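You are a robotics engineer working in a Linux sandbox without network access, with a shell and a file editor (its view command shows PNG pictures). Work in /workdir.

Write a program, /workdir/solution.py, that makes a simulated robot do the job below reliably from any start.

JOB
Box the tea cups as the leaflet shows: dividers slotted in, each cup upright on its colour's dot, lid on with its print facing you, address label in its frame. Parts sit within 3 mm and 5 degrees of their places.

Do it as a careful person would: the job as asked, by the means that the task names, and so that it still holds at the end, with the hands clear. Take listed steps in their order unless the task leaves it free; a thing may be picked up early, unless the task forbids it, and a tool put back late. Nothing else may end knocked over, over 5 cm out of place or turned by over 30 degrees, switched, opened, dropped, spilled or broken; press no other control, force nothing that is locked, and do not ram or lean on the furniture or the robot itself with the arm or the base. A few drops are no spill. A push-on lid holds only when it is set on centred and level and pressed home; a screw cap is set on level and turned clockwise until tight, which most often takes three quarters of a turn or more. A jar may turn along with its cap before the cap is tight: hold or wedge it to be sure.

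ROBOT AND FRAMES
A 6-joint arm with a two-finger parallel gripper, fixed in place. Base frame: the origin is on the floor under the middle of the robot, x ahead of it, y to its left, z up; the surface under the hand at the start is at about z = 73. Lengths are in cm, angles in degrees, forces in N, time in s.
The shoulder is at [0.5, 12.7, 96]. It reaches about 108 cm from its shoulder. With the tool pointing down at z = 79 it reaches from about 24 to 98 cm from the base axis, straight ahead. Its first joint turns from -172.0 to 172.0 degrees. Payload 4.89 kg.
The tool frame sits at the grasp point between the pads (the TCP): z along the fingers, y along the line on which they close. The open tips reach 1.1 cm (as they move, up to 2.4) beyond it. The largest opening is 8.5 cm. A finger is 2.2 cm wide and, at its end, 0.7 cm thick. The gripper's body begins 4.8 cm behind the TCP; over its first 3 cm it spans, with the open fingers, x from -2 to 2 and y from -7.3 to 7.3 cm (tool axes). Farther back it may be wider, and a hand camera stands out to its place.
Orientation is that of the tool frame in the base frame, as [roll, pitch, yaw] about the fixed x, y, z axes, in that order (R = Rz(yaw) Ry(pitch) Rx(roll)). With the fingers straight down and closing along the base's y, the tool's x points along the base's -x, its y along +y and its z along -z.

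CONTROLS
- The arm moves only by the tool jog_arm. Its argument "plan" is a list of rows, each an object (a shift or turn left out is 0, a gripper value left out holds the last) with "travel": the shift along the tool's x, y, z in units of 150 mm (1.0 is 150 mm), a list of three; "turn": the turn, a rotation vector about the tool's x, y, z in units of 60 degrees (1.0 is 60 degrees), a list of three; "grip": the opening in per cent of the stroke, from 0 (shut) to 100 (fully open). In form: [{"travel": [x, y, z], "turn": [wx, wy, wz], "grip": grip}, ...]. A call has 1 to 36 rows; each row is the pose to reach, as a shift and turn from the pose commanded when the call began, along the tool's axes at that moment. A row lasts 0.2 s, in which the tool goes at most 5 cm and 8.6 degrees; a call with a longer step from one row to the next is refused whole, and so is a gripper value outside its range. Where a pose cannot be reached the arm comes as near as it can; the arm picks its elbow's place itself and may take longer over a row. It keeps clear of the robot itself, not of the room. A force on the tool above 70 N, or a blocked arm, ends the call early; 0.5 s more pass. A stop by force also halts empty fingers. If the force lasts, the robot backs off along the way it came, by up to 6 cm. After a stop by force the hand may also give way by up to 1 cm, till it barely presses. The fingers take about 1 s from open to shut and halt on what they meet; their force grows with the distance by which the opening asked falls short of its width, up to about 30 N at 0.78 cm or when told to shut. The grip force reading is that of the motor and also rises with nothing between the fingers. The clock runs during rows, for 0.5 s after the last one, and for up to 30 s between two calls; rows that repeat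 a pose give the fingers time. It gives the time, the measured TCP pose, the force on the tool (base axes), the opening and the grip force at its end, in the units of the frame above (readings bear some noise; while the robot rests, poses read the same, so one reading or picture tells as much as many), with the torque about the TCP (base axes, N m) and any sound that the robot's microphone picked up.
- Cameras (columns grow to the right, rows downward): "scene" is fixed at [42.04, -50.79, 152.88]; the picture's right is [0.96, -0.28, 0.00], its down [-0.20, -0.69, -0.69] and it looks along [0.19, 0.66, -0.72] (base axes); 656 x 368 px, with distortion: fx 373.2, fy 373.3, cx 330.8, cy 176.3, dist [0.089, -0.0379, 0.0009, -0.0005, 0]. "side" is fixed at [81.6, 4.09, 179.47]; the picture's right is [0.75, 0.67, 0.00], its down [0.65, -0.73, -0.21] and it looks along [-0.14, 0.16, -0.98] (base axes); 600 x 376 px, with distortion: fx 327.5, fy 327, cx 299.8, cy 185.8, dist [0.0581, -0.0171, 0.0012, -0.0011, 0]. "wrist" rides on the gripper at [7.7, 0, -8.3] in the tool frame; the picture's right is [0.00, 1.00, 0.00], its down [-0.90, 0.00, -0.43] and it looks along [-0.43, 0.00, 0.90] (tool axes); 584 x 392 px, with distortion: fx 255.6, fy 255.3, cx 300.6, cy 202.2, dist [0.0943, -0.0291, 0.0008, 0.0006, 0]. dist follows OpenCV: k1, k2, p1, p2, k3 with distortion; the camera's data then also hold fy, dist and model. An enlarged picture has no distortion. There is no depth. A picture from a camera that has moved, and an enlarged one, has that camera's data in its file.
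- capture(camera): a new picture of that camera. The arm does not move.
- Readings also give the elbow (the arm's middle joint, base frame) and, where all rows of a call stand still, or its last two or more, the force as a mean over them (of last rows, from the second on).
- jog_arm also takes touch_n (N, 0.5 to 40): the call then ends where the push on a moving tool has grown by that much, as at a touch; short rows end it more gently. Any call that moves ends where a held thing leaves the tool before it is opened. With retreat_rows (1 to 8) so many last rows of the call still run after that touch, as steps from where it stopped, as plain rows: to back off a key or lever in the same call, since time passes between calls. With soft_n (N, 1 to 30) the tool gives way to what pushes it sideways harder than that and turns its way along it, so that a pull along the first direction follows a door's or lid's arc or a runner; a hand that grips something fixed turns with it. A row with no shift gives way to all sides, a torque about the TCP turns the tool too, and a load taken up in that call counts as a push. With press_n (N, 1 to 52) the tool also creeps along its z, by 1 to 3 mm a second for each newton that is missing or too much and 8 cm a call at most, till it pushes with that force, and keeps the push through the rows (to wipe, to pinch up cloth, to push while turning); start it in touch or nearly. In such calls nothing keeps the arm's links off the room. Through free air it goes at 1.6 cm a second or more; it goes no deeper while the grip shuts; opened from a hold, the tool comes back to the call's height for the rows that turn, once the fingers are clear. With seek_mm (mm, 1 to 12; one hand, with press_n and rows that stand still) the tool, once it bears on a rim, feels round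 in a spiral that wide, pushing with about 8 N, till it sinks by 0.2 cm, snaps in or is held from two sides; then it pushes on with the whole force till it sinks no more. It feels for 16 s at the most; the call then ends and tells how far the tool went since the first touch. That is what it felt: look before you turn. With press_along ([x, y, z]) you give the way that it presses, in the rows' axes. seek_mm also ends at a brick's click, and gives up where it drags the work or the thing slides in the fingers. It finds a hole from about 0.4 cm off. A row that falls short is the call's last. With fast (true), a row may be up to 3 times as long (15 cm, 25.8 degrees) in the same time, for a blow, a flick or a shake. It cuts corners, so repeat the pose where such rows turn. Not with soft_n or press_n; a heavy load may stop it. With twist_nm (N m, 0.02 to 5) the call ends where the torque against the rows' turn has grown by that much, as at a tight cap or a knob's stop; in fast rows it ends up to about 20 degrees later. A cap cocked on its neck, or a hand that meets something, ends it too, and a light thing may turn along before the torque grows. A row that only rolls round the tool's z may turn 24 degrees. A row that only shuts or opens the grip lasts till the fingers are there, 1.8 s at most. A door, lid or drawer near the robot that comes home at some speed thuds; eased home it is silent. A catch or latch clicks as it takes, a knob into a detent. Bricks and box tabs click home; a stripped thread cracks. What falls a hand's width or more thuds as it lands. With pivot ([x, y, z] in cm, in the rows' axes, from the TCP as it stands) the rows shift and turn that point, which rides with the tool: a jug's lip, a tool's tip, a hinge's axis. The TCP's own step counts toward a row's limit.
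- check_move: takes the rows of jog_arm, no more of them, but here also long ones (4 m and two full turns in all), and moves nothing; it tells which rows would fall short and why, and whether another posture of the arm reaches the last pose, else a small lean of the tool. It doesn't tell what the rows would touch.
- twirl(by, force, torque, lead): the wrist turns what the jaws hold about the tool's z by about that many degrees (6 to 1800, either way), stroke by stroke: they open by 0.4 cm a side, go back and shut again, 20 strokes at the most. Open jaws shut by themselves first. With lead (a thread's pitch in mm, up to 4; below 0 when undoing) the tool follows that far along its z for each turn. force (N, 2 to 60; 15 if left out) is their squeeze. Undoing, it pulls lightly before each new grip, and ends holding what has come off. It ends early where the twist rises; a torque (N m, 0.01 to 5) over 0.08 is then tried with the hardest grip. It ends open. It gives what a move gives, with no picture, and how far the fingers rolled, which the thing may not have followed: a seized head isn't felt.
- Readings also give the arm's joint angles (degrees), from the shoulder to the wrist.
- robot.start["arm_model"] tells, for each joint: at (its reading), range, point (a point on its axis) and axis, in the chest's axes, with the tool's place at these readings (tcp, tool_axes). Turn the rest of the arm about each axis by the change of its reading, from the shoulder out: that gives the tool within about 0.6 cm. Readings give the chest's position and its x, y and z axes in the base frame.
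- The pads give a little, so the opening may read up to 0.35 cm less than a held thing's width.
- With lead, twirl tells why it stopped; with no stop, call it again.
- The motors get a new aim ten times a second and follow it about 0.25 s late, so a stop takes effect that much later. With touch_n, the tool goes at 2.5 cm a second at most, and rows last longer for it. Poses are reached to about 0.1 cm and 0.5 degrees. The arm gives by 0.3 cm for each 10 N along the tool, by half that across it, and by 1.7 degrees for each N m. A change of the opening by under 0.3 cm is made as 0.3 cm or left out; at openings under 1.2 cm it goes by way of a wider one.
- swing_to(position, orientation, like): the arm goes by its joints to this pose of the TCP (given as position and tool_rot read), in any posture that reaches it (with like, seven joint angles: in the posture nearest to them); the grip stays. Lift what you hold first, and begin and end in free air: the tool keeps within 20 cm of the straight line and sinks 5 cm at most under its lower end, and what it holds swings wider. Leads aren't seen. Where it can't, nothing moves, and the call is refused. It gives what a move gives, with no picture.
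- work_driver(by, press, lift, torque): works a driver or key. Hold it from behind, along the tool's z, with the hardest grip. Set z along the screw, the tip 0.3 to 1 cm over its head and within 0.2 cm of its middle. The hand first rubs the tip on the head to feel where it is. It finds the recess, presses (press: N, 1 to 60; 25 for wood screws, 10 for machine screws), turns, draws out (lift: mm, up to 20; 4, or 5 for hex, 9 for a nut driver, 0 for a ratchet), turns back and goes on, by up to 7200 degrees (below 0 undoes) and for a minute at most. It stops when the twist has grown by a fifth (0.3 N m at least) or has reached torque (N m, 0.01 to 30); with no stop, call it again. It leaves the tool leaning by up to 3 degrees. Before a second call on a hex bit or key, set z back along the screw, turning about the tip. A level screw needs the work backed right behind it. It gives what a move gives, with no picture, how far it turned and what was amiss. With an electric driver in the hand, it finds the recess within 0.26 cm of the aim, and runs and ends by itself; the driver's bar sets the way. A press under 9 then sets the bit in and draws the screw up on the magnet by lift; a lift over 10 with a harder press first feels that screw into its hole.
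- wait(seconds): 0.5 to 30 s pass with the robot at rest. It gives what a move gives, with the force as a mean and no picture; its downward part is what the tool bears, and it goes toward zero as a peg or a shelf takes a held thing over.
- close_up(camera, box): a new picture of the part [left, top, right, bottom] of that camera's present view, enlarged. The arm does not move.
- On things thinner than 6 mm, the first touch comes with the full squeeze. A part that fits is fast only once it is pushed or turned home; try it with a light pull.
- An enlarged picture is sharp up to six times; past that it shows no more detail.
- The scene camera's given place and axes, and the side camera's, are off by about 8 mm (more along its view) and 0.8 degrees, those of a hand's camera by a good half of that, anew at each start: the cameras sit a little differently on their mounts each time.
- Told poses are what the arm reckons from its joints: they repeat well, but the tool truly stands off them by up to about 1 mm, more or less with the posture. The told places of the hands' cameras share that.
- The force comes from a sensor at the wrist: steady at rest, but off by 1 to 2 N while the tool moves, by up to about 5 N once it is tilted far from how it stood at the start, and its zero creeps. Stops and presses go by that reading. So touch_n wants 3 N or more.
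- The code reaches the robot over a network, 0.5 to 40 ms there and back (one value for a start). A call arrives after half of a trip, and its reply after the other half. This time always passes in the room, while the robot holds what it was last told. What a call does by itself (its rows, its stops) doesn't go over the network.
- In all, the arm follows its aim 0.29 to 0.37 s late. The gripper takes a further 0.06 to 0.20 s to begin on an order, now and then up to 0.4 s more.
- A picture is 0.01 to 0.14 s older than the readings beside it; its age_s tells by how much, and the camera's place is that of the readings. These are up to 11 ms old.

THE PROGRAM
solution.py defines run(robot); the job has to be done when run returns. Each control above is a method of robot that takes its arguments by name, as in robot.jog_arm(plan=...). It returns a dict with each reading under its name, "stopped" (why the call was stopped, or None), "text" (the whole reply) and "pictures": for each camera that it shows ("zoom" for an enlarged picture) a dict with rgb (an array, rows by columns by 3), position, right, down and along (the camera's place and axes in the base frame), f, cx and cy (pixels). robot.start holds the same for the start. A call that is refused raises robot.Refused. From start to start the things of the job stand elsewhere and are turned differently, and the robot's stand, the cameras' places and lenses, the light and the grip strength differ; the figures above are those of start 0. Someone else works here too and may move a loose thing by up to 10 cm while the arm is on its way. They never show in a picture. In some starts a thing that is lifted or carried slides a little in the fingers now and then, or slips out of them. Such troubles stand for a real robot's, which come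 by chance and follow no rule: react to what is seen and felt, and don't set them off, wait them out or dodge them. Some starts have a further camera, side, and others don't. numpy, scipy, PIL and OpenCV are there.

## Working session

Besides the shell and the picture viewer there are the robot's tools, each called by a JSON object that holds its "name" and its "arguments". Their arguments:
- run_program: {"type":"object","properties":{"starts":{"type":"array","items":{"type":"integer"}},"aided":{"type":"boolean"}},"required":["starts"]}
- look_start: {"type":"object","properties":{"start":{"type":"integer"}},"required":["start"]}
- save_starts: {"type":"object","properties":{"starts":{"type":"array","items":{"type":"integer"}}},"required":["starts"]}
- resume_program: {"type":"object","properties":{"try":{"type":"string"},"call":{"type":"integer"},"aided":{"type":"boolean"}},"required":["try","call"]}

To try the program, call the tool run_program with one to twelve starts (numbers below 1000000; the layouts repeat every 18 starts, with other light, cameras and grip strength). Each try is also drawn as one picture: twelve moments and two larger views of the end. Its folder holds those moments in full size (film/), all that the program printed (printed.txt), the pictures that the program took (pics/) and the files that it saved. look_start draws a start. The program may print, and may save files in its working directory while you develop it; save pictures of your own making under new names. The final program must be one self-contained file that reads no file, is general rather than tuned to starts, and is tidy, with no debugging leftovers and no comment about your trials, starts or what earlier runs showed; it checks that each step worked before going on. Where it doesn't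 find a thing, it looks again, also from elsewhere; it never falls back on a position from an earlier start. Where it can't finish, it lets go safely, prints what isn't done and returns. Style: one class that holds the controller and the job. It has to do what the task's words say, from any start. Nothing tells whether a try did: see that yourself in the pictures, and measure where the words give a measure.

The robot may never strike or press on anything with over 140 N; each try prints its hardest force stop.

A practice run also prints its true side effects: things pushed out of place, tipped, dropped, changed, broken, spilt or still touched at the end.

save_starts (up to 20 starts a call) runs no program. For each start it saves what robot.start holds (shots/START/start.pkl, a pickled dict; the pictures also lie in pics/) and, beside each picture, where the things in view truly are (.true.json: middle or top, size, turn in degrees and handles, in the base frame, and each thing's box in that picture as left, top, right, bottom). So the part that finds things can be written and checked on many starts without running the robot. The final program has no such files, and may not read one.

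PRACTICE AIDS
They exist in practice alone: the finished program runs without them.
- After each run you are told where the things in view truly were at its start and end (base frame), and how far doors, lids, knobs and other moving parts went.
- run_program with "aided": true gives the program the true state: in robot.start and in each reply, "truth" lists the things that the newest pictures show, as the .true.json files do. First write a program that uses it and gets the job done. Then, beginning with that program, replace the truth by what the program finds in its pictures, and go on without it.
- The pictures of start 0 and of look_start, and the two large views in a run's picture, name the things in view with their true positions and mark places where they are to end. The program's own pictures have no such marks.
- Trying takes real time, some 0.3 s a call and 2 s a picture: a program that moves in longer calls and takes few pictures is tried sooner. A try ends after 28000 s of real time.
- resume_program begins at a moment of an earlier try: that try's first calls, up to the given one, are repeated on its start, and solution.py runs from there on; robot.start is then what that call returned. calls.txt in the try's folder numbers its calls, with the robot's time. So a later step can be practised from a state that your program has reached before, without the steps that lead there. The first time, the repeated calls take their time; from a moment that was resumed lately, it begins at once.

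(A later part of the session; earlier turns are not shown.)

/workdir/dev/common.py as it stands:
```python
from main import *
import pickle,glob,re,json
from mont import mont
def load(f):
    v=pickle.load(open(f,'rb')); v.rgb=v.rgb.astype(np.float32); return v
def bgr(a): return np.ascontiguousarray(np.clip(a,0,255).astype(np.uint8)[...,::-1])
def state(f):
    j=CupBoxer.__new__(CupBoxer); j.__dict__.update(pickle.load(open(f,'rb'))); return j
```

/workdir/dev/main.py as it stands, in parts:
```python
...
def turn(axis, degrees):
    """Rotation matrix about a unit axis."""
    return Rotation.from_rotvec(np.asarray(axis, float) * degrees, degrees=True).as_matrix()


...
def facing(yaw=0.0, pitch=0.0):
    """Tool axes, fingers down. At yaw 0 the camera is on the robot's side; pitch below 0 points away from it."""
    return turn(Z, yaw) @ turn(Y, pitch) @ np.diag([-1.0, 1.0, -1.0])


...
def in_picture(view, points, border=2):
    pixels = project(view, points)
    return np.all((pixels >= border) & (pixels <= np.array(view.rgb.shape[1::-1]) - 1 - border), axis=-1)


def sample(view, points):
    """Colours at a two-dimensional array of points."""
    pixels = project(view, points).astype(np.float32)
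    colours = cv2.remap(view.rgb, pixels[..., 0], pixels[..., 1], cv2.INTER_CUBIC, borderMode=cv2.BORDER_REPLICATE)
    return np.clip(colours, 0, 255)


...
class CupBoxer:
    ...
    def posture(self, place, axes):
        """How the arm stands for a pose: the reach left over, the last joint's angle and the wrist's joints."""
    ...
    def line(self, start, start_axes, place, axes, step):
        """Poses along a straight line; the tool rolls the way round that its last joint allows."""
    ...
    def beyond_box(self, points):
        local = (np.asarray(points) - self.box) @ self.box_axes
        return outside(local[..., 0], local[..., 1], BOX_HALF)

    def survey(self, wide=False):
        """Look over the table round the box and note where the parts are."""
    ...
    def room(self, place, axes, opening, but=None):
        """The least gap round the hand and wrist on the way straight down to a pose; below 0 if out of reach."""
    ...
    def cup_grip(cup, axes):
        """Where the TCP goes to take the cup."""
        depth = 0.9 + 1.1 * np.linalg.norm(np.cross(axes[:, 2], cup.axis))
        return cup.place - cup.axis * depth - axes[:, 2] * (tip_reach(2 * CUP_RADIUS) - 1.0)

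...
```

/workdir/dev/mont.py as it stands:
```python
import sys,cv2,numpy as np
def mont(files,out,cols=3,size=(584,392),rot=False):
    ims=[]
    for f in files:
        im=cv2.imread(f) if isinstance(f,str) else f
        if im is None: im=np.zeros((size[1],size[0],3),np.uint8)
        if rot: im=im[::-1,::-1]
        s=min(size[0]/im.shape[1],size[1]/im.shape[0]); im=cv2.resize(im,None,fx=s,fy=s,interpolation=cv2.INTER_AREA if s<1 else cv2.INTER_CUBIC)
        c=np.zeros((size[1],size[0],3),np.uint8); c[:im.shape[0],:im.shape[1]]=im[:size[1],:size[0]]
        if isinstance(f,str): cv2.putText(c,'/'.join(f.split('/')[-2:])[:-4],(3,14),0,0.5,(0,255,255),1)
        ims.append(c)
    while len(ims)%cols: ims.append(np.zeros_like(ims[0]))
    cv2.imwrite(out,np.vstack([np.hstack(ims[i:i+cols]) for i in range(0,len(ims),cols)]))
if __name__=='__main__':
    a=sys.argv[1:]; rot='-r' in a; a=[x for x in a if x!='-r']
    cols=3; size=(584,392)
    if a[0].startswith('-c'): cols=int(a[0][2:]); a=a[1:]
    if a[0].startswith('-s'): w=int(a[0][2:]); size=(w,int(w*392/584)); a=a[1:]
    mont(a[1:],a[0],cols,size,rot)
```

{"name": "run_program", "arguments": {"starts": [0,5,10,12,15,4]}}

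```text
start 0: the program ran to its end; ended at 734 s after 393 calls; force stops 0; side effects: none; picture: runs/018_start0/film.png
truly, at the start (base frame, cm): long divider middle [55.0, 18.0, 75.5], turned -90.0 degrees; short divider middle [67.5, -12.0, 75.5], turned -90.0 degrees; short divider middle [72.0, -12.0, 75.5], turned -90.0 degrees; short divider middle [76.5, -12.0, 75.5], turned -90.0 degrees; short divider middle [81.0, -12.0, 75.5], turned -90.0 degrees; blue tea cup middle [61.6, 8.8, 76.1], turned 17.0 degrees; green tea cup middle [62.6, 32.5, 76.1], turned -168.0 degrees; yellow tea cup middle [60.2, 24.6, 76.1], turned 45.0 degrees; red tea cup middle [54.4, 36.4, 76.1], turned -79.0 degrees; white tea cup middle [67.7, 50.1, 76.1], turned 64.0 degrees; yellow tea cup middle [71.0, 30.6, 76.1], turned 104.0 degrees; red tea cup middle [48.1, 27.6, 76.1], turned -131.0 degrees; white tea cup middle [88.9, 45.8, 76.1], turned -142.0 degrees; blue tea cup middle [59.2, 45.9, 76.1], turned 154.0 degrees; green tea cup middle [80.8, 34.0, 76.1], turned -167.0 degrees; gift box lid middle [55.2, -13.0, 77.8], turned -84.0 degrees
truly, at the end (base frame, cm): long divider middle [72.4, 12.1, 76.2], turned -90.0 degrees; short divider middle [72.5, 4.7, 76.2], turned 0.0 degrees; short divider middle [72.5, 9.7, 76.2], turned 0.0 degrees; short divider middle [72.4, 19.4, 76.2], turned 0.0 degrees; short divider middle [72.5, 14.6, 76.2], turned 0.0 degrees; blue tea cup middle [74.9, 7.3, 77.3], turned -4.0 degrees; green tea cup middle [74.9, 2.3, 77.3], turned -168.0 degrees; yellow tea cup middle [74.9, 22.0, 77.3], turned 45.0 degrees; red tea cup middle [54.4, 36.4, 76.1], turned -79.0 degrees; white tea cup middle [74.9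, 12.1, 77.3], turned 63.0 degrees; yellow tea cup middle [71.0, 30.6, 76.1], turned 104.0 degrees; red tea cup middle [74.9, 17.1, 77.3], turned -131.0 degrees; white tea cup middle [91.0, 40.2, 75.0], turned -154.0 degrees; blue tea cup middle [59.2, 45.9, 76.1], turned 154.0 degrees; green tea cup middle [80.8, 34.0, 76.1], turned -167.0 degrees; gift box lid middle [55.2, -13.0, 77.8], turned -84.0 degrees
!! take_cup #188 a white cup is not where it was seen
!! not home cup_is_home #192
!! take_cup #238 a white cup is not where it was seen
!! not home cup_is_home #242
!! put_cup #280 a white cup slipped out of the fingers
!! not home cup_is_home #284
!! pack_cup #300 no white cup was found
!! not home cup_is_home #304
!! pack_cup #334 no white cup was found
!! not home cup_is_home #338
!! pack_cup #354 no white cup was found
!! not home cup_is_home #358
!! pack_cup #388 no white cup was found
!! not home cup_is_home #392
Stopped: no white cup was found. Not done: cup 6 (white), cup 7 (red), cup 8 (yellow), cup 9 (green), cup 10 (blue), the lid.

start 5: the program ran to its end; ended at 857 s after 423 calls; force stops 2, the hardest at 70 N; side effects: none; picture: runs/018_start5/film.png
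truly, at the start (base frame, cm): long divider middle [50.0, 33.0, 75.5], turned -90.0 degrees; short divider middle [62.5, 3.0, 75.5], turned -90.0 degrees; short divider middle [67.0, 3.0, 75.5], turned -90.0 degrees; short divider middle [71.5, 3.0, 75.5], turned -90.0 degrees; short divider middle [76.0, 3.0, 75.5], turned -90.0 degrees; blue tea cup middle [44.8, 23.6, 76.1], turned 101.0 degrees; green tea cup middle [44.7, 45.2, 76.1], turned -65.0 degrees; yellow tea cup middle [41.8, 32.2, 76.1], turned 103.0 degrees; red tea cup middle [62.5, 55.1, 76.1], turned -151.0 degrees; white tea cup middle [71.0, 46.6, 76.1], turned 59.0 degrees; yellow tea cup middle [55.9, 24.5, 76.1], turned -129.0 degrees; red tea cup middle [59.5, 64.0, 76.1], turned -18.0 degrees; white tea cup middle [56.5, 39.0, 76.1], turned -47.0 degrees; blue tea cup middle [90.7, 52.6, 76.1], turned -51.0 degrees; green tea cup middle [54.7, 49.3, 76.1], turned -17.0 degrees; gift box lid middle [48.9, 0.7, 77.8], turned -91.0 degrees
truly, at the end (base frame, cm): long divider middle [67.4, 27.1, 76.2], turned -90.0 degrees; short divider middle [67.4, 19.7, 76.2], turned -180.0 degrees; short divider middle [67.4, 24.6, 76.2], turned 180.0 degrees; short divider middle [67.5, 34.4, 76.2], turned 180.0 degrees; short divider middle [67.4, 29.5, 76.2], turned -180.0 degrees; blue tea cup middle [69.9, 22.2, 77.3], turned 102.0 degrees; green tea cup middle [69.9, 17.3, 77.3], turned -75.0 degrees; yellow tea cup middle [69.8, 36.9, 77.3], turned 103.0 degrees; red tea cup middle [69.8, 32.0, 77.3], turned -151.0 degrees; white tea cup middle [65.0, 17.3, 77.3], turned 59.0 degrees; yellow tea cup middle [65.0, 27.1, 77.3], turned -139.0 degrees; red tea cup middle [65.0, 22.2, 77.3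], turned -18.0 degrees; white tea cup middle [69.9, 27.1, 77.3], turned -66.0 degrees; blue tea cup middle [90.6, 52.7, 76.1], turned -55.0 degrees; green tea cup middle [64.9, 32.0, 77.3], turned -17.0 degrees; gift box lid middle [48.9, 0.7, 77.8], turned -91.0 degrees
!! take_cup #120 a green cup is not where it was seen
!! not home cup_is_home #124
!! take_cup #263 a move ended early: stopped in row 17: the force on the tool passed its limit at 70 N (the readings are from after the stop); the commanded pose is no
!! not home cup_is_home #267
!! take_cup #284 a move ended early: stopped in row 22: the force on the tool passed its limit at 70 N (the readings are from after the stop); the commanded pose is no
!! not home cup_is_home #288
!! put_cup #327 a blue cup did not go down
!! not home cup_is_home #338
!! put_cup #363 a blue cup did not go down
!! not home cup_is_home #372
!! put_cup #411 a blue cup did not go down
!! not home cup_is_home #422
Stopped: a blue cup did not go down. Not done: cup 10 (blue), the lid.

start 10: the program ran to its end; ended at 740 s after 365 calls; force stops 0; side effects: none; picture: runs/018_start10/film.png
truly, at the start (base frame, cm): long divider middle [65.0, 23.0, 75.5], turned -90.0 degrees; short divider middle [77.5, -7.0, 75.5], turned -90.0 degrees; short divider middle [82.0, -7.0, 75.5], turned -90.0 degrees; short divider middle [86.5, -7.0, 75.5], turned -90.0 degrees; short divider middle [91.0, -7.0, 75.5], turned -90.0 degrees; blue tea cup middle [75.0, 36.6, 76.1], turned 3.0 degrees; green tea cup middle [78.9, 51.7, 76.1], turned -76.0 degrees; yellow tea cup middle [89.8, 54.7, 76.1], turned -44.0 degrees; red tea cup middle [71.8, 43.2, 76.1], turned 30.0 degrees; white tea cup middle [93.4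, 35.5, 76.1], turned -35.0 degrees; yellow tea cup middle [94.9, 28.7, 76.1], turned -84.0 degrees; red tea cup middle [70.1, 22.6, 76.1], turned 65.0 degrees; white tea cup middle [68.6, 52.4, 76.1], turned 38.0 degrees; blue tea cup middle [98.5, 48.9, 76.1], turned 117.0 degrees; green tea cup middle [59.4, 32.4, 76.1], turned 119.0 degrees; gift box lid middle [65.2, -8.3, 77.8], turned -93.0 degrees
truly, at the end (base frame, cm): long divider middle [82.5, 17.0, 76.2], turned -90.0 degrees; short divider middle [82.6, 24.4, 76.2], turned 0.0 degrees; short divider middle [82.6, 19.5, 76.2], turned 0.0 degrees; short divider middle [82.5, 9.6, 76.2], turned 0.0 degrees; short divider middle [82.6, 14.6, 76.2], turned 0.0 degrees; blue tea cup middle [85.0, 12.2, 77.3], turned 2.0 degrees; green tea cup middle [80.1, 21.9, 77.3], turned -77.0 degrees; yellow tea cup middle [80.1, 17.0, 77.3], turned -43.0 degrees; red tea cup middle [80.1, 12.1, 77.3], turned 29.0 degrees; white tea cup middle [80.1, 7.3, 77.3], turned -31.0 degrees; yellow tea cup middle [85.0, 26.9, 77.3], turned -83.0 degrees; red tea cup middle [85.1, 22.0, 77.3], turned 52.0 degrees; white tea cup middle [85.0, 17.1, 77.3], turned 38.0 degrees; blue tea cup middle [80.0, 26.8, 77.3], turned 116.0 degrees; green tea cup middle [85.0, 7.3, 77.3], turned 119.0 degrees; gift box lid middle [82.6, 17.0, 79.0], turned -90.0 degrees
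!! take_cup #171 a red cup is not where it was seen
!! not home cup_is_home #175
Done: the cups are boxed, the lid is on and the label is in its frame.

start 12: the program ran to its end; ended at 834 s after 415 calls; force stops 0; side effects: none; picture: runs/018_start12/film.png
truly, at the start (base frame, cm): long divider middle [70.0, 28.0, 75.5], turned -90.0 degrees; short divider middle [82.5, -2.0, 75.5], turned -90.0 degrees; short divider middle [87.0, -2.0, 75.5], turned -90.0 degrees; short divider middle [91.5, -2.0, 75.5], turned -90.0 degrees; short divider middle [96.0, -2.0, 75.5], turned -90.0 degrees; blue tea cup middle [76.9, 20.2, 76.1], turned -165.0 degrees; green tea cup middle [76.2, 51.7, 76.1], turned 70.0 degrees; yellow tea cup middle [63.0, 55.9, 76.1], turned 158.0 degrees; red tea cup middle [62.8, 43.3, 76.1], turned -25.0 degrees; white tea cup middle [65.5, 33.1, 76.1], turned 45.0 degrees; yellow tea cup middle [89.7, 42.5, 76.1], turned 167.0 degrees; red tea cup middle [70.5, 58.5, 76.1], turned 92.0 degrees; white tea cup middle [78.1, 59.5, 76.1], turned 177.0 degrees; blue tea cup middle [90.5, 57.2, 76.1], turned 50.0 degrees; green tea cup middle [69.8, 52.3, 76.1], turned 7.0 degrees; gift box lid middle [72.1, 0.2, 77.8], turned -94.0 degrees
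truly, at the end (base frame, cm): long divider middle [87.6, 22.0, 76.2], turned -90.0 degrees; short divider middle [87.6, 29.4, 76.2], turned 0.0 degrees; short divider middle [87.6, 19.6, 76.2], turned 0.0 degrees; short divider middle [87.6, 14.6, 76.2], turned 0.0 degrees; short divider middle [87.5, 24.5, 76.2], turned 0.0 degrees; blue tea cup middle [89.9, 17.2, 77.3], turned 165.0 degrees; green tea cup middle [76.2, 51.7, 76.1], turned 70.0 degrees; yellow tea cup middle [68.8, 52.5, 75.0], turned -116.0 degrees; red tea cup middle [90.0, 26.9, 77.3], turned -25.0 degrees; white tea cup middle [90.0, 22.1, 77.3], turned 51.0 degrees; yellow tea cup middle [89.9, 31.8, 77.3], turned 167.0 degrees; red tea cup middle [70.5, 58.5, 76.1], turned 92.0 degrees; white tea cup middle [78.1, 59.5, 76.1], turned -179.0 degrees; blue tea cup middle [90.5, 57.2, 76.1], turned 50.0 degrees; green tea cup middle [89.9, 12.3, 77.3], turned 17.0 degrees; gift box lid middle [72.1, 0.2, 77.8], turned -94.0 degrees
!! put_cup #182 a yellow cup slipped out of the fingers
!! not home cup_is_home #186
!! put_cup #235 a white cup did not go down
!! not home cup_is_home #246
!! put_cup #271 a white cup did not go down
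!! not home cup_is_home #281
!! put_cup #320 a white cup did not go down
!! not home cup_is_home #331
!! put_cup #356 a white cup did not go down
!! not home cup_is_home #366
!! put_cup #405 a white cup did not go down
!! not home cup_is_home #414
Stopped: a white cup did not go down. Not done: cup 6 (white), cup 7 (red), cup 8 (yellow), cup 9 (green), cup 10 (blue), the lid.

start 15: the program ran to its end; ended at 744 s after 369 calls; force stops 0; side effects: none; picture: runs/018_start15/film.png
truly, at the start (base frame, cm): long divider middle [65.0, 23.0, 75.5], turned -90.0 degrees; short divider middle [77.5, -7.0, 75.5], turned -90.0 degrees; short divider middle [82.0, -7.0, 75.5], turned -90.0 degrees; short divider middle [86.5, -7.0, 75.5], turned -90.0 degrees; short divider middle [91.0, -7.0, 75.5], turned -90.0 degrees; blue tea cup middle [70.2, 29.7, 76.1], turned -113.0 degrees; green tea cup middle [71.9, 14.8, 76.1], turned 52.0 degrees; yellow tea cup middle [101.7, 45.4, 76.1], turned -54.0 degrees; red tea cup middle [63.3, 53.0, 76.1], turned 28.0 degrees; white tea cup middle [77.6, 36.8, 76.1], turned 147.0 degrees; yellow tea cup middle [94.7, 48.5, 76.1], turned 105.0 degrees; red tea cup middle [88.2, 44.0, 76.1], turned 175.0 degrees; white tea cup middle [59.3, 36.0, 76.1], turned 154.0 degrees; blue tea cup middle [76.9, 46.0, 76.1], turned -98.0 degrees; green tea cup middle [57.6, 29.0, 76.1], turned 110.0 degrees; gift box lid middle [65.2, -6.8, 77.8], turned -95.0 degrees
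truly, at the end (base frame, cm): long divider middle [82.6, 17.1, 76.2], turned -90.0 degrees; short divider middle [82.6, 24.5, 76.2], turned 0.0 degrees; short divider middle [82.6, 19.5, 76.2], turned 0.0 degrees; short divider middle [82.6, 9.7, 76.2], turned 0.0 degrees; short divider middle [82.5, 14.6, 76.2], turned 0.0 degrees; blue tea cup middle [85.0, 12.2, 77.3], turned -114.0 degrees; green tea cup middle [71.9, 14.8, 76.1], turned 52.0 degrees; yellow tea cup middle [101.7, 45.4, 76.1], turned -54.0 degrees; red tea cup middle [85.0, 22.1, 77.3], turned 28.0 degrees; white tea cup middle [80.0, 7.3, 77.3], turned 146.0 degrees; yellow tea cup middle [84.9, 26.7, 77.3], turned 166.0 degrees; red tea cup middle [80.0, 12.2, 77.3], turned 145.0 degrees; white tea cup middle [85.0, 17.1, 77.3], turned 154.0 degrees; blue tea cup middle [76.9, 46.0, 76.1], turned -98.0 degrees; green tea cup middle [84.9, 7.1, 77.3], turned 110.0 degrees; gift box lid middle [65.2, -6.8, 77.8], turned -95.0 degrees
!! slot_divider #87 a divider slipped out of the fingers
!! not home divider_is_home #90
!! plan_cup_grip #256 there is no room to take a yellow cup
!! not home cup_is_home #260
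!! plan_cup_grip #276 there is no room to take a yellow cup
!! not home cup_is_home #280
!! plan_cup_grip #310 there is no room to take a yellow cup
!! not home cup_is_home #314
!! plan_cup_grip #330 there is no room to take a yellow cup
!! not home cup_is_home #334
!! plan_cup_grip #364 there is no room to take a yellow cup
!! not home cup_is_home #368
Stopped: there is no room to take a yellow cup. Not done: cup 8 (yellow), cup 9 (green), cup 10 (blue), the lid.

start 4: the program ran to its end; ended at 801 s after 397 calls; force stops 0; side effects: none; picture: runs/018_start4/film.png
truly, at the start (base frame, cm): long divider middle [65.0, 23.0, 75.5], turned -90.0 degrees; short divider middle [77.5, -7.0, 75.5], turned -90.0 degrees; short divider middle [82.0, -7.0, 75.5], turned -90.0 degrees; short divider middle [86.5, -7.0, 75.5], turned -90.0 degrees; short divider middle [91.0, -7.0, 75.5], turned -90.0 degrees; blue tea cup middle [56.6, 40.1, 76.1], turned -115.0 degrees; green tea cup middle [56.5, 31.5, 76.1], turned -55.0 degrees; yellow tea cup middle [66.0, 53.4, 76.1], turned -13.0 degrees; red tea cup middle [58.9, 20.1, 76.1], turned -171.0 degrees; white tea cup middle [84.4, 49.0, 76.1], turned 82.0 degrees; yellow tea cup middle [96.8, 40.0, 76.1], turned 89.0 degrees; red tea cup middle [70.6, 44.5, 76.1], turned 44.0 degrees; white tea cup middle [71.3, 25.1, 76.1], turned -164.0 degrees; blue tea cup middle [77.7, 37.7, 76.1], turned 83.0 degrees; green tea cup middle [63.9, 47.3, 76.1], turned -87.0 degrees; gift box lid middle [65.8, -12.0, 77.8], turned 105.0 degrees
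truly, at the end (base frame, cm): long divider middle [82.5, 17.0, 76.2], turned -90.0 degrees; short divider middle [82.6, 24.4, 76.2], turned 0.0 degrees; short divider middle [82.6, 19.4, 76.2], turned 0.0 degrees; short divider middle [82.5, 9.7, 76.2], turned 0.0 degrees; short divider middle [82.5, 14.6, 76.2], turned 0.0 degrees; blue tea cup middle [85.0, 12.2, 77.3], turned -115.0 degrees; green tea cup middle [85.0, 7.3, 77.3], turned -55.0 degrees; yellow tea cup middle [84.9, 26.8, 77.3], turned -13.0 degrees; red tea cup middle [85.0, 22.0, 77.3], turned -171.0 degrees; white tea cup middle [80.0, 7.3, 77.3], turned 82.0 degrees; yellow tea cup middle [80.0, 17.1, 77.3], turned 89.0 degrees; red tea cup middle [80.1, 12.2, 77.3], turned 44.0 degrees; white tea cup middle [85.0, 17.1, 77.3], turned 177.0 degrees; blue tea cup middle [77.7, 37.7, 76.1], turned 83.0 degrees; green tea cup middle [59.7, 42.1, 75.0], turned -41.0 degrees; gift box lid middle [65.8, -12.0, 77.8], turned 105.0 degrees
!! slot_divider #108 a divider slipped out of the fingers
!! not home divider_is_home #111
!! put_cup #284 a green cup slipped out of the fingers
!! not home cup_is_home #288
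!! pack_cup #304 no green cup was found
!! not home cup_is_home #308
!! pack_cup #338 no green cup was found
!! not home cup_is_home #342
!! pack_cup #358 no green cup was found
!! not home cup_is_home #362
!! pack_cup #392 no green cup was found
!! not home cup_is_home #396
Stopped: no green cup was found. Not done: cup 9 (green), cup 10 (blue), the lid.
```

```bash
cd /workdir; awk '/> pack_cup 9/,/#265 /' runs/018_start5/log.txt | cut -c1-250 | head -12; echo ...; awk '/#319 /,/#332 /' runs/018_start5/log.txt | cut -c1-250 | head -30; echo; awk '/#229 /,/#238 /' runs/018_start12/log.txt | cut -c1-250 | head -20; grep -h "^< \[" runs/018_*/log.txt | cut -c1-110; for s in 0 12 4 15; do grep "left the tool" runs/018_start$s/log.txt | cut -c1-200; done
```

```text
> pack_cup 9 #262
> take_cup {place=[90.61, 52.59, 79.08] axis=[0.0, 0.0, 1.0] colour=blue share=0.48 score=0.75} #262
> plan_cup_grip {place=[90.61, 52.59, 79.08] axis=[0.0, 0.0, 1.0] colour=blue share=0.48 score=0.75} #262
< plan_cup_grip R[-180.0, 20.0, -135.0]
    #263 t 539.6 17  [89.3, 52.61, 88.9] [-177.9, 20.4, -134.6] F [-0.8, 1.2, -0.1] M [-0.1, -0.06, -0.03] o 8.51 0.1 stopped in row 17: the force on the tool passed its limit at 70 N (the readings are from after the stop); the 
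!! take_cup a move ended early: stopped in row 17: the force on the tool passed its limit at 70 N (the readings are from after the stop); the commanded pose is now the measured one
!! pack_cup a move ended early: stopped in row 17: the force on the tool passed its limit at 70 N (the readings are from after the stop); the commanded pose is now the measured one
> stand_clear #263
    #264 t 540.7 2  [89.25, 52.58, 88.86] [-178.3, 19.9, -134.7] F [-2.14, 1.44, 3.34] M [-0.3, -0.24, -0.1] o 8.51 0.6 
> cup_is_home 9 #264
    #265 t 543.9 13  [64.97, 36.71, 85.47] [179.5, -0.7, -179.8] F [0.4, 0.3, 0.5] M [-0.06, 0.06, 0.01] o 8.51 0.0 
> pack_cup 9 #283
...
    #319 t 648.0 13  [90.29, 52.26, 87.94] [180.0, 19.9, -134.9] F [0.4, 0.7, -0.9] M [-0.06, 0.01, 0.01] o 8.51 0.0 
  look take_cup #320
> note_cups view [90.59, 52.56, 79.08] #320
< note_cups {place=[90.73, 52.65, 79.08] axis=[0.0, 0.0, 1.0] colour=blue share=0.79 score=0.90}
    #321 t 649.3 3  [90.45, 52.35, 83.42] [179.9, 19.9, -134.9] F [0.5, 0.8, -0.7] M [-0.08, 0.05, 0.0] o 6.05 0.0 
  look take_cup #322
> note_cups view [90.73, 52.65, 79.08] #322
< note_cups {place=[90.75, 52.68, 79.08] axis=[0.0, 0.0, 1.0] colour=blue share=0.96 score=0.90}
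    #323 t 650.5 2  [90.54, 52.4, 82.51] [180.0, 19.9, -134.9] F [0.4, 0.8, -0.7] M [-0.08, 0.02, 0.01] o 6.05 0.0 
> lower [90.45, 52.39, 78.96] #323
    #324 t 652.7 8 {'touch_n': 5} [90.48, 52.38, 78.98] [179.9, 19.9, -134.9] F [0.5, 1.0, -0.6] M [-0.11, 0.04, 0.0] o 6.05 0.1 
< lower 0.02
    #325 t 654.6 3  [90.48, 52.38, 78.98] [180.0, 19.9, -134.9] F [0.41, 1.08, -0.64] M [-0.14, 0.02, -0.02] o 4.16 41.9 
< take_cup {place=[90.75, 52.68, 79.08] axis=[0.0, 0.0, 1.0] colour=blue share=0.96 score=0.90}
> set_cup_aside {place=[90.75, 52.68, 79.08] axis=[0.0, 0.0, 1.0] colour=blue share=0.96 score=0.90} #325
> put_cup {place=[90.75, 52.68, 79.08] axis=[0.0, 0.0, 1.0] colour=blue share=0.96 score=0.90} [82.7, 45.59, 79.08] R[0.0, 0.0, -30.0] #325
    #326 t 661.3 30  [82.25, 45.45, 88.04] [179.9, 20.0, -165.1] F [-0.5, 0.8, -2.0] M [-0.09, -0.14, -0.04] o 4.16 41.5 
> lower [82.3, 45.48, 78.66] #326
    #327 t 663.5 19 {'touch_n': 4} [82.25, 45.46, 84.99] [179.8, 19.9, -165.1] F [-1.1, 1.6, -1.6] M [-0.07, 0.02, -0.02] o 4.16 41.7 stopped in row 9: the force on the tool changed by as much as was asked; the commanded pose now lies on the ro
< lower 6.33
!! put_cup a blue cup did not go down
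!! set_cup_aside a blue cup did not go down
!! pack_cup a blue cup did not go down
> stand_clear #327
    #328 t 670.0 29  [90.46, 52.4, 83.0] [-179.7, 20.2, -134.8] F [0.3, 0.8, -1.2] M [-0.08, 0.02, -0.01] o 4.16 41.3 
> slide_in [90.45, 52.39, 78.96] R[180.0, 20.0, -135.0] 1.20 #328
    #329 t 671.0 2  [90.46, 52.4, 82.98] [-179.7, 20.2, -134.8] F [0.5, 1.0, -1.4] M [-0.1, 0.03, -0.02] o 4.16 41.7 
    #330 t 672.1 2  [90.46, 52.4, 82.95] [179.7, 19.8, -135.0] F [-0.1, 1.2, -1.6] M [-0.11, -0.04, -0.03] o 4.16 41.7 
    #331 t 673.1 2  [90.45, 52.4, 82.91] [-179.8, 19.7, -134.8] F [0.5, 0.6, -2.0] M [-0.03, 0.0, 0.0] o 4.16 41.6 
> lower [90.45, 52.39, 78.81] #331

    #229 t 466.8 3  [77.92, 59.44, 83.87] [-179.7, 5.3, -135.0] F [-0.6, 0.1, -0.4] M [-0.01, -0.08, 0.0] o 5.99 0.1 
  look take_cup #230
> note_cups view [78.12, 59.59, 79.16] #230
< note_cups {place=[78.09, 59.59, 79.16] axis=[0.0, 0.0, 1.0] colour=white share=0.90 score=0.76}
    #231 t 467.9 2  [77.89, 59.53, 82.86] [-179.7, 5.3, -135.0] F [-0.1, -0.1, 0.3] M [0.02, -0.01, 0.01] o 5.99 0.0 
> lower [78.02, 59.51, 79.39] #231
    #232 t 469.9 7 {'touch_n': 5} [77.96, 59.51, 79.36] [-179.7, 5.3, -135.0] F [0.0, -0.6, 0.4] M [0.1, 0.0, 0.01] o 5.99 0.0 
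< lower -0.03
    #233 t 471.8 3  [77.95, 59.52, 79.38] [-179.7, 5.3, -135.0] F [0.21, -0.41, 0.29] M [0.07, 0.02, 0.01] o 4.16 28.8 
< take_cup {place=[78.09, 59.59, 79.16] axis=[0.0, 0.0, 1.0] colour=white share=0.90 score=0.76}
> set_cup_aside {place=[78.09, 59.59, 79.16] axis=[0.0, 0.0, 1.0] colour=white share=0.90 score=0.76} #233
> put_cup {place=[78.09, 59.59, 79.16] axis=[0.0, 0.0, 1.0] colour=white share=0.90 score=0.76} [67.42, 51.3, 79.16] R[0.0, 0.0, 0.0] #233
    #234 t 477.4 25  [67.34, 51.17, 88.43] [-179.8, 4.9, -135.0] F [-0.2, 0.0, -0.7] M [0.01, -0.01, -0.01] o 4.16 28.6 
> lower [67.34, 51.22, 79.09] #234
    #235 t 480.4 19 {'touch_n': 4} [67.39, 51.19, 83.36] [-179.7, 4.9, -135.0] F [0.1, -0.5, 0.0] M [0.11, -0.02, 0.03] o 4.16 28.3 stopped in row 13: the force on the tool changed by as much as was asked; the commanded pose now lies on the r
< lower 4.27
!! put_cup a white cup did not go down
!! set_cup_aside a white cup did not go down
!! pack_cup a white cup did not go down
> stand_clear #235
< [72.52, 12.13, 74.25] 0.01 [ 0.02  0.4   0.75 -0.36 -0.56  0.13] [0.99 1.01 1.  ] ['green', 'blue', 'white',
< [82.6, 16.98, 74.32] -0.05 [-0.05 -0.05 -0.64 -0.52 -0.45 -0.05] [1.   1.04 0.96] ['green', 'blue', 'white',
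< [87.51, 22.03, 74.26] -0.01 [-0.17 -0.32 -0.01 -0.35  0.43  0.3 ] [0.99 1.03 0.99] ['green', 'blue', 'white'
< [82.57, 17.05, 74.29] -0.02 [ 0.44  0.11 -0.9  -0.32 -0.02 -0.05] [0.98 1.04 0.98] ['green', 'blue', 'white'
< [82.57, 17.0, 74.31] -0.01 [-0.22  0.16 -1.16  0.07 -0.01  0.24] [0.99 1.01 1.  ] ['green', 'blue', 'white',
< [67.46, 27.06, 74.18] 0.06 [-0.36  0.16 -0.32 -0.14  0.3  -0.27] [1.   1.01 0.99] ['green', 'blue', 'white',
    #279 t 528.4 19  [88.81, 45.75, 87.36] [-179.9, 10.0, -135.2] F [1.4, 0.2, 0.0] M [-0.01, 0.22, 0.02] o 1.09 1.1 stopped in row 9: the held thing left the tool; the commanded pose is now the measu
    #181 t 377.7 36  [62.97, 55.91, 87.3] [179.9, 0.2, -134.7] F [0.4, -0.7, -0.1] M [0.1, 0.06, -0.02] o 0.0 11.8 stopped in row 9: the held thing left the tool; the commanded pose is now the measure
    #107 t 228.3 36  [77.54, -4.77, 83.7] [-179.8, -0.1, 90.6] F [0.3, 0.5, -0.2] M [-0.06, 0.06, 0.0] o 0.0 34.2 stopped in row 7: the held thing left the tool; the commanded pose is now the measured
    #283 t 591.2 36  [64.0, 47.28, 86.45] [-179.7, 0.0, 135.0] F [1.1, 0.7, -0.6] M [-0.1, 0.16, -0.01] o 0.0 4.7 stopped in row 8: the held thing left the tool; the commanded pose is now the measured
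    #86 t 181.2 36  [82.08, -4.74, 83.34] [179.7, 0.2, 89.9] F [0.0, 0.4, -0.4] M [-0.08, 0.02, -0.01] o 0.0 21.5 stopped in row 6: the held thing left the tool; the commanded pose is now the measured
```

```bash
cd /workdir/dev && cat > t7.py <<'E'
from common import *
ims=[]
for s in (5,15,0):
    run=f'../runs/018_start{s}'; j=state(sorted(glob.glob(run+'/state*.pkl'))[0]); print(s,j.box.round(1),j.leaflet)
    fs=sorted(glob.glob(run+'/v0[2-3]*survey.pkl'))[:8]
    ax=turn(Z,j.leaflet.yaw); up=ax@np.array([np.cos(np.radians(60)),0,np.sin(np.radians(60))]); side=ax@Y
    grid=j.leaflet.place+np.arange(36,-3,-0.1)[:,None,None]*up+np.arange(32,-32,-0.1)[None,:,None]*side
    for f in (fs[4],fs[2]):
        v=load(f); im=bgr(sample(v,grid)*in_picture(v,grid)[...,None])
        for y in (-21.4,21.4): cv2.line(im,(int(320-y*10),0),(int(320-y*10),390),(0,0,255),1)
        cv2.line(im,(0,360),(640,360),(0,0,255),1); ims.append(im)
mont(ims,'../v/m.png',2,(640,390))
E
python3 t7.py
```

```text
5 [67.5 27.1 74.2] namespace(place=array([79.20835752, 14.82985222, 73.38222654]), yaw=np.float64(0.0), score=np.float64(0.8255286812782288))
15 [82.6 17.  74.3] namespace(place=array([95.07143275, 16.04365456, 73.48947108]), yaw=np.float64(0.0), score=np.float64(0.8259022235870361))
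0 [72.5 12.1 74.2] namespace(place=array([83.7651578 ,  4.13003428, 73.44582089]), yaw=np.float64(2.0), score=np.float64(0.8754472732543945))
```

View /workdir/v/m.png

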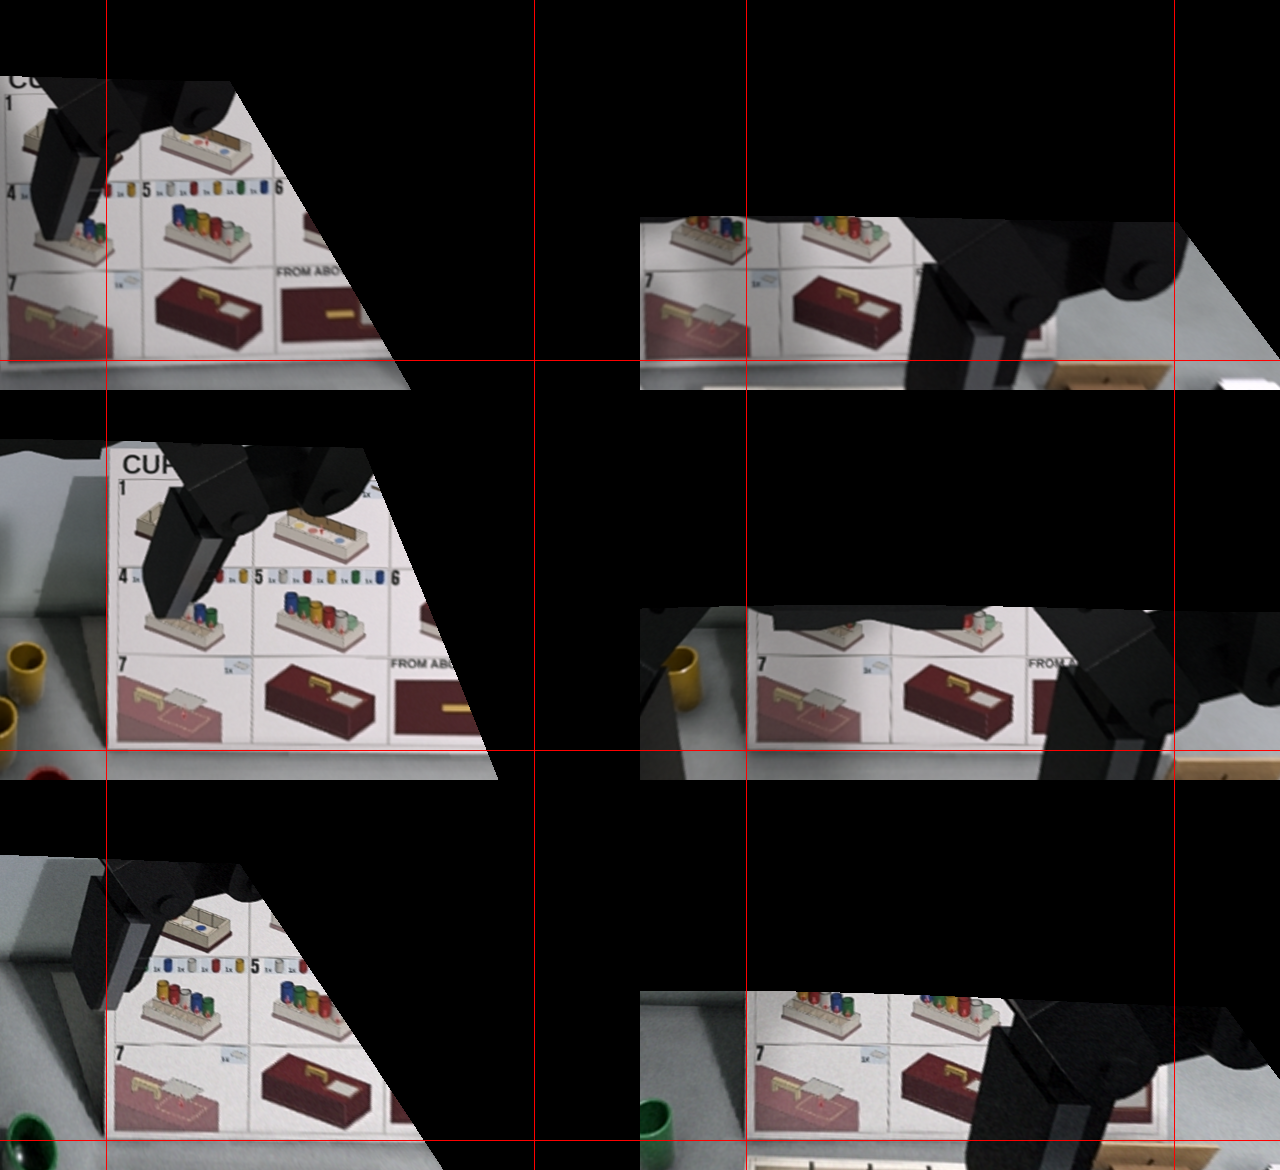

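```bash
cd /workdir/dev && cat > t7.py <<'E'
from common import *
import time
j=state('../runs/018_start15/state256.pkl')
print(vars(j.arm))
cup=[c for c in j.cups if c.colour=='yellow' and c.place[0]>100][0]; print(cup, [c.place.round(1) for c in j.cups if j.beyond_box(c.place)>0])
for tilt in range(20,81,5):
    best=(-99,None,None)
    for yaw in range(-175,180,10):
        for p in (tilt,-tilt):
            ax=facing(yaw,p); pl=j.cup_grip(cup,ax); po=j.posture(pl,ax)
            best=max(best,(po.spare,(yaw,p),round(po.roll),round(j.posture(pl+Z*4.5,ax).spare,2),j.room(pl,ax,6,cup)),key=lambda t:t[0])
    print(tilt,best)
E
python3 t7.py; cd ..; python3 - <<'E'
import json,glob,numpy as np
for i in range(18):
    T={}
    for c in ['scene','side','wrist']:
        try:
            for t in json.load(open(f'/workdir/shots/{i}/pics/000_{c}.true.json'))['things']: T[(t['name'],tuple(t['centre']))]=t
        except FileNotFoundError: pass
    cups=[t['centre'] for t in T.values() if 'cup' in t['name']]
    d=sorted(np.hypot(c[0]-.5,c[1]-12.7) for c in cups)
    print(i,len(cups),np.round(d[-3:],0),end=' | ')
E
```

```text
{'shoulder': array([ 6.000e+00, -2.000e-02,  9.601e+01]), 'length': np.float64(81.68833130798976), 'offset': np.float64(13.401784999999997), 'link': np.float64(10.001754478443404), 'tool': np.float64(24.208011052967205)}
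namespace(place=array([101.82882185,  45.33666404,  79.18947108]), axis=array([0., 0., 1.]), colour='yellow', share=np.float64(0.9722222222222222), score=np.float64(0.8682719434334405)) [array([101.8,  45.3,  79.2]), array([77. , 46.1, 79.2]), array([72. , 14.8, 79.2])]
20 (np.float64(-5.330565913461129), (-155, 20), 173, np.float64(-5.57), -inf)
25 (np.float64(-3.5582488796966345), (-155, 25), 173, np.float64(-3.71), -inf)
30 (np.float64(-1.972831917214478), (-155, 30), 173, np.float64(-2.03), -inf)
35 (np.float64(-0.5980322705863301), (-155, 35), 173, np.float64(-0.55), -inf)
40 (np.float64(0.5442512531669905), (-155, 40), 174, np.float64(0.72), -inf)
45 (np.float64(1.434817094853159), (-155, 45), 174, np.float64(1.73), -inf)
50 (np.float64(2.0580481754338535), (-155, 50), 175, np.float64(2.49), -inf)
55 (np.float64(2.402721822211106), (-155, 55), 175, np.float64(2.97), -inf)
60 (np.float64(2.4626485713110497), (25, -60), -4, np.float64(3.17), np.float64(-4.242072709766159))
65 (np.float64(2.2370551493982305), (25, -65), -4, np.float64(3.08), np.float64(-5.791591335557229))
70 (np.float64(1.7306545425077644), (-155, 70), 177, np.float64(2.7), -inf)
75 (np.float64(0.9533876416508917), (-155, 75), 178, np.float64(2.05), -inf)
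80 (np.float64(-0.08013291988042681), (25, -80), -2, np.float64(1.14), -inf)
0 10 [77. 83. 94.] | 1 10 [92. 95. 99.] | 2 10 [78. 83. 90.] | 3 10 [78. 85. 99.] | 4 10 [ 81.  91. 100.] | 5 10 [78. 78. 99.] | 6 10 [82. 86. 92.] | 7 10 [82. 86. 93.] | 8 10 [87. 87. 97.] | 9 10 [ 82.  86. 100.] | 10 10 [ 96.  99. 104.] | 11 10 [ 82.  90. 101.] | 12 10 [ 91.  94. 100.] | 13 10 [ 83.  92. 100.] | 14 10 [ 91.  95. 100.] | 15 10 [ 93. 101. 106.] | 16 10 [76. 78. 91.] | 17 10 [83. 90. 93.] | 
```

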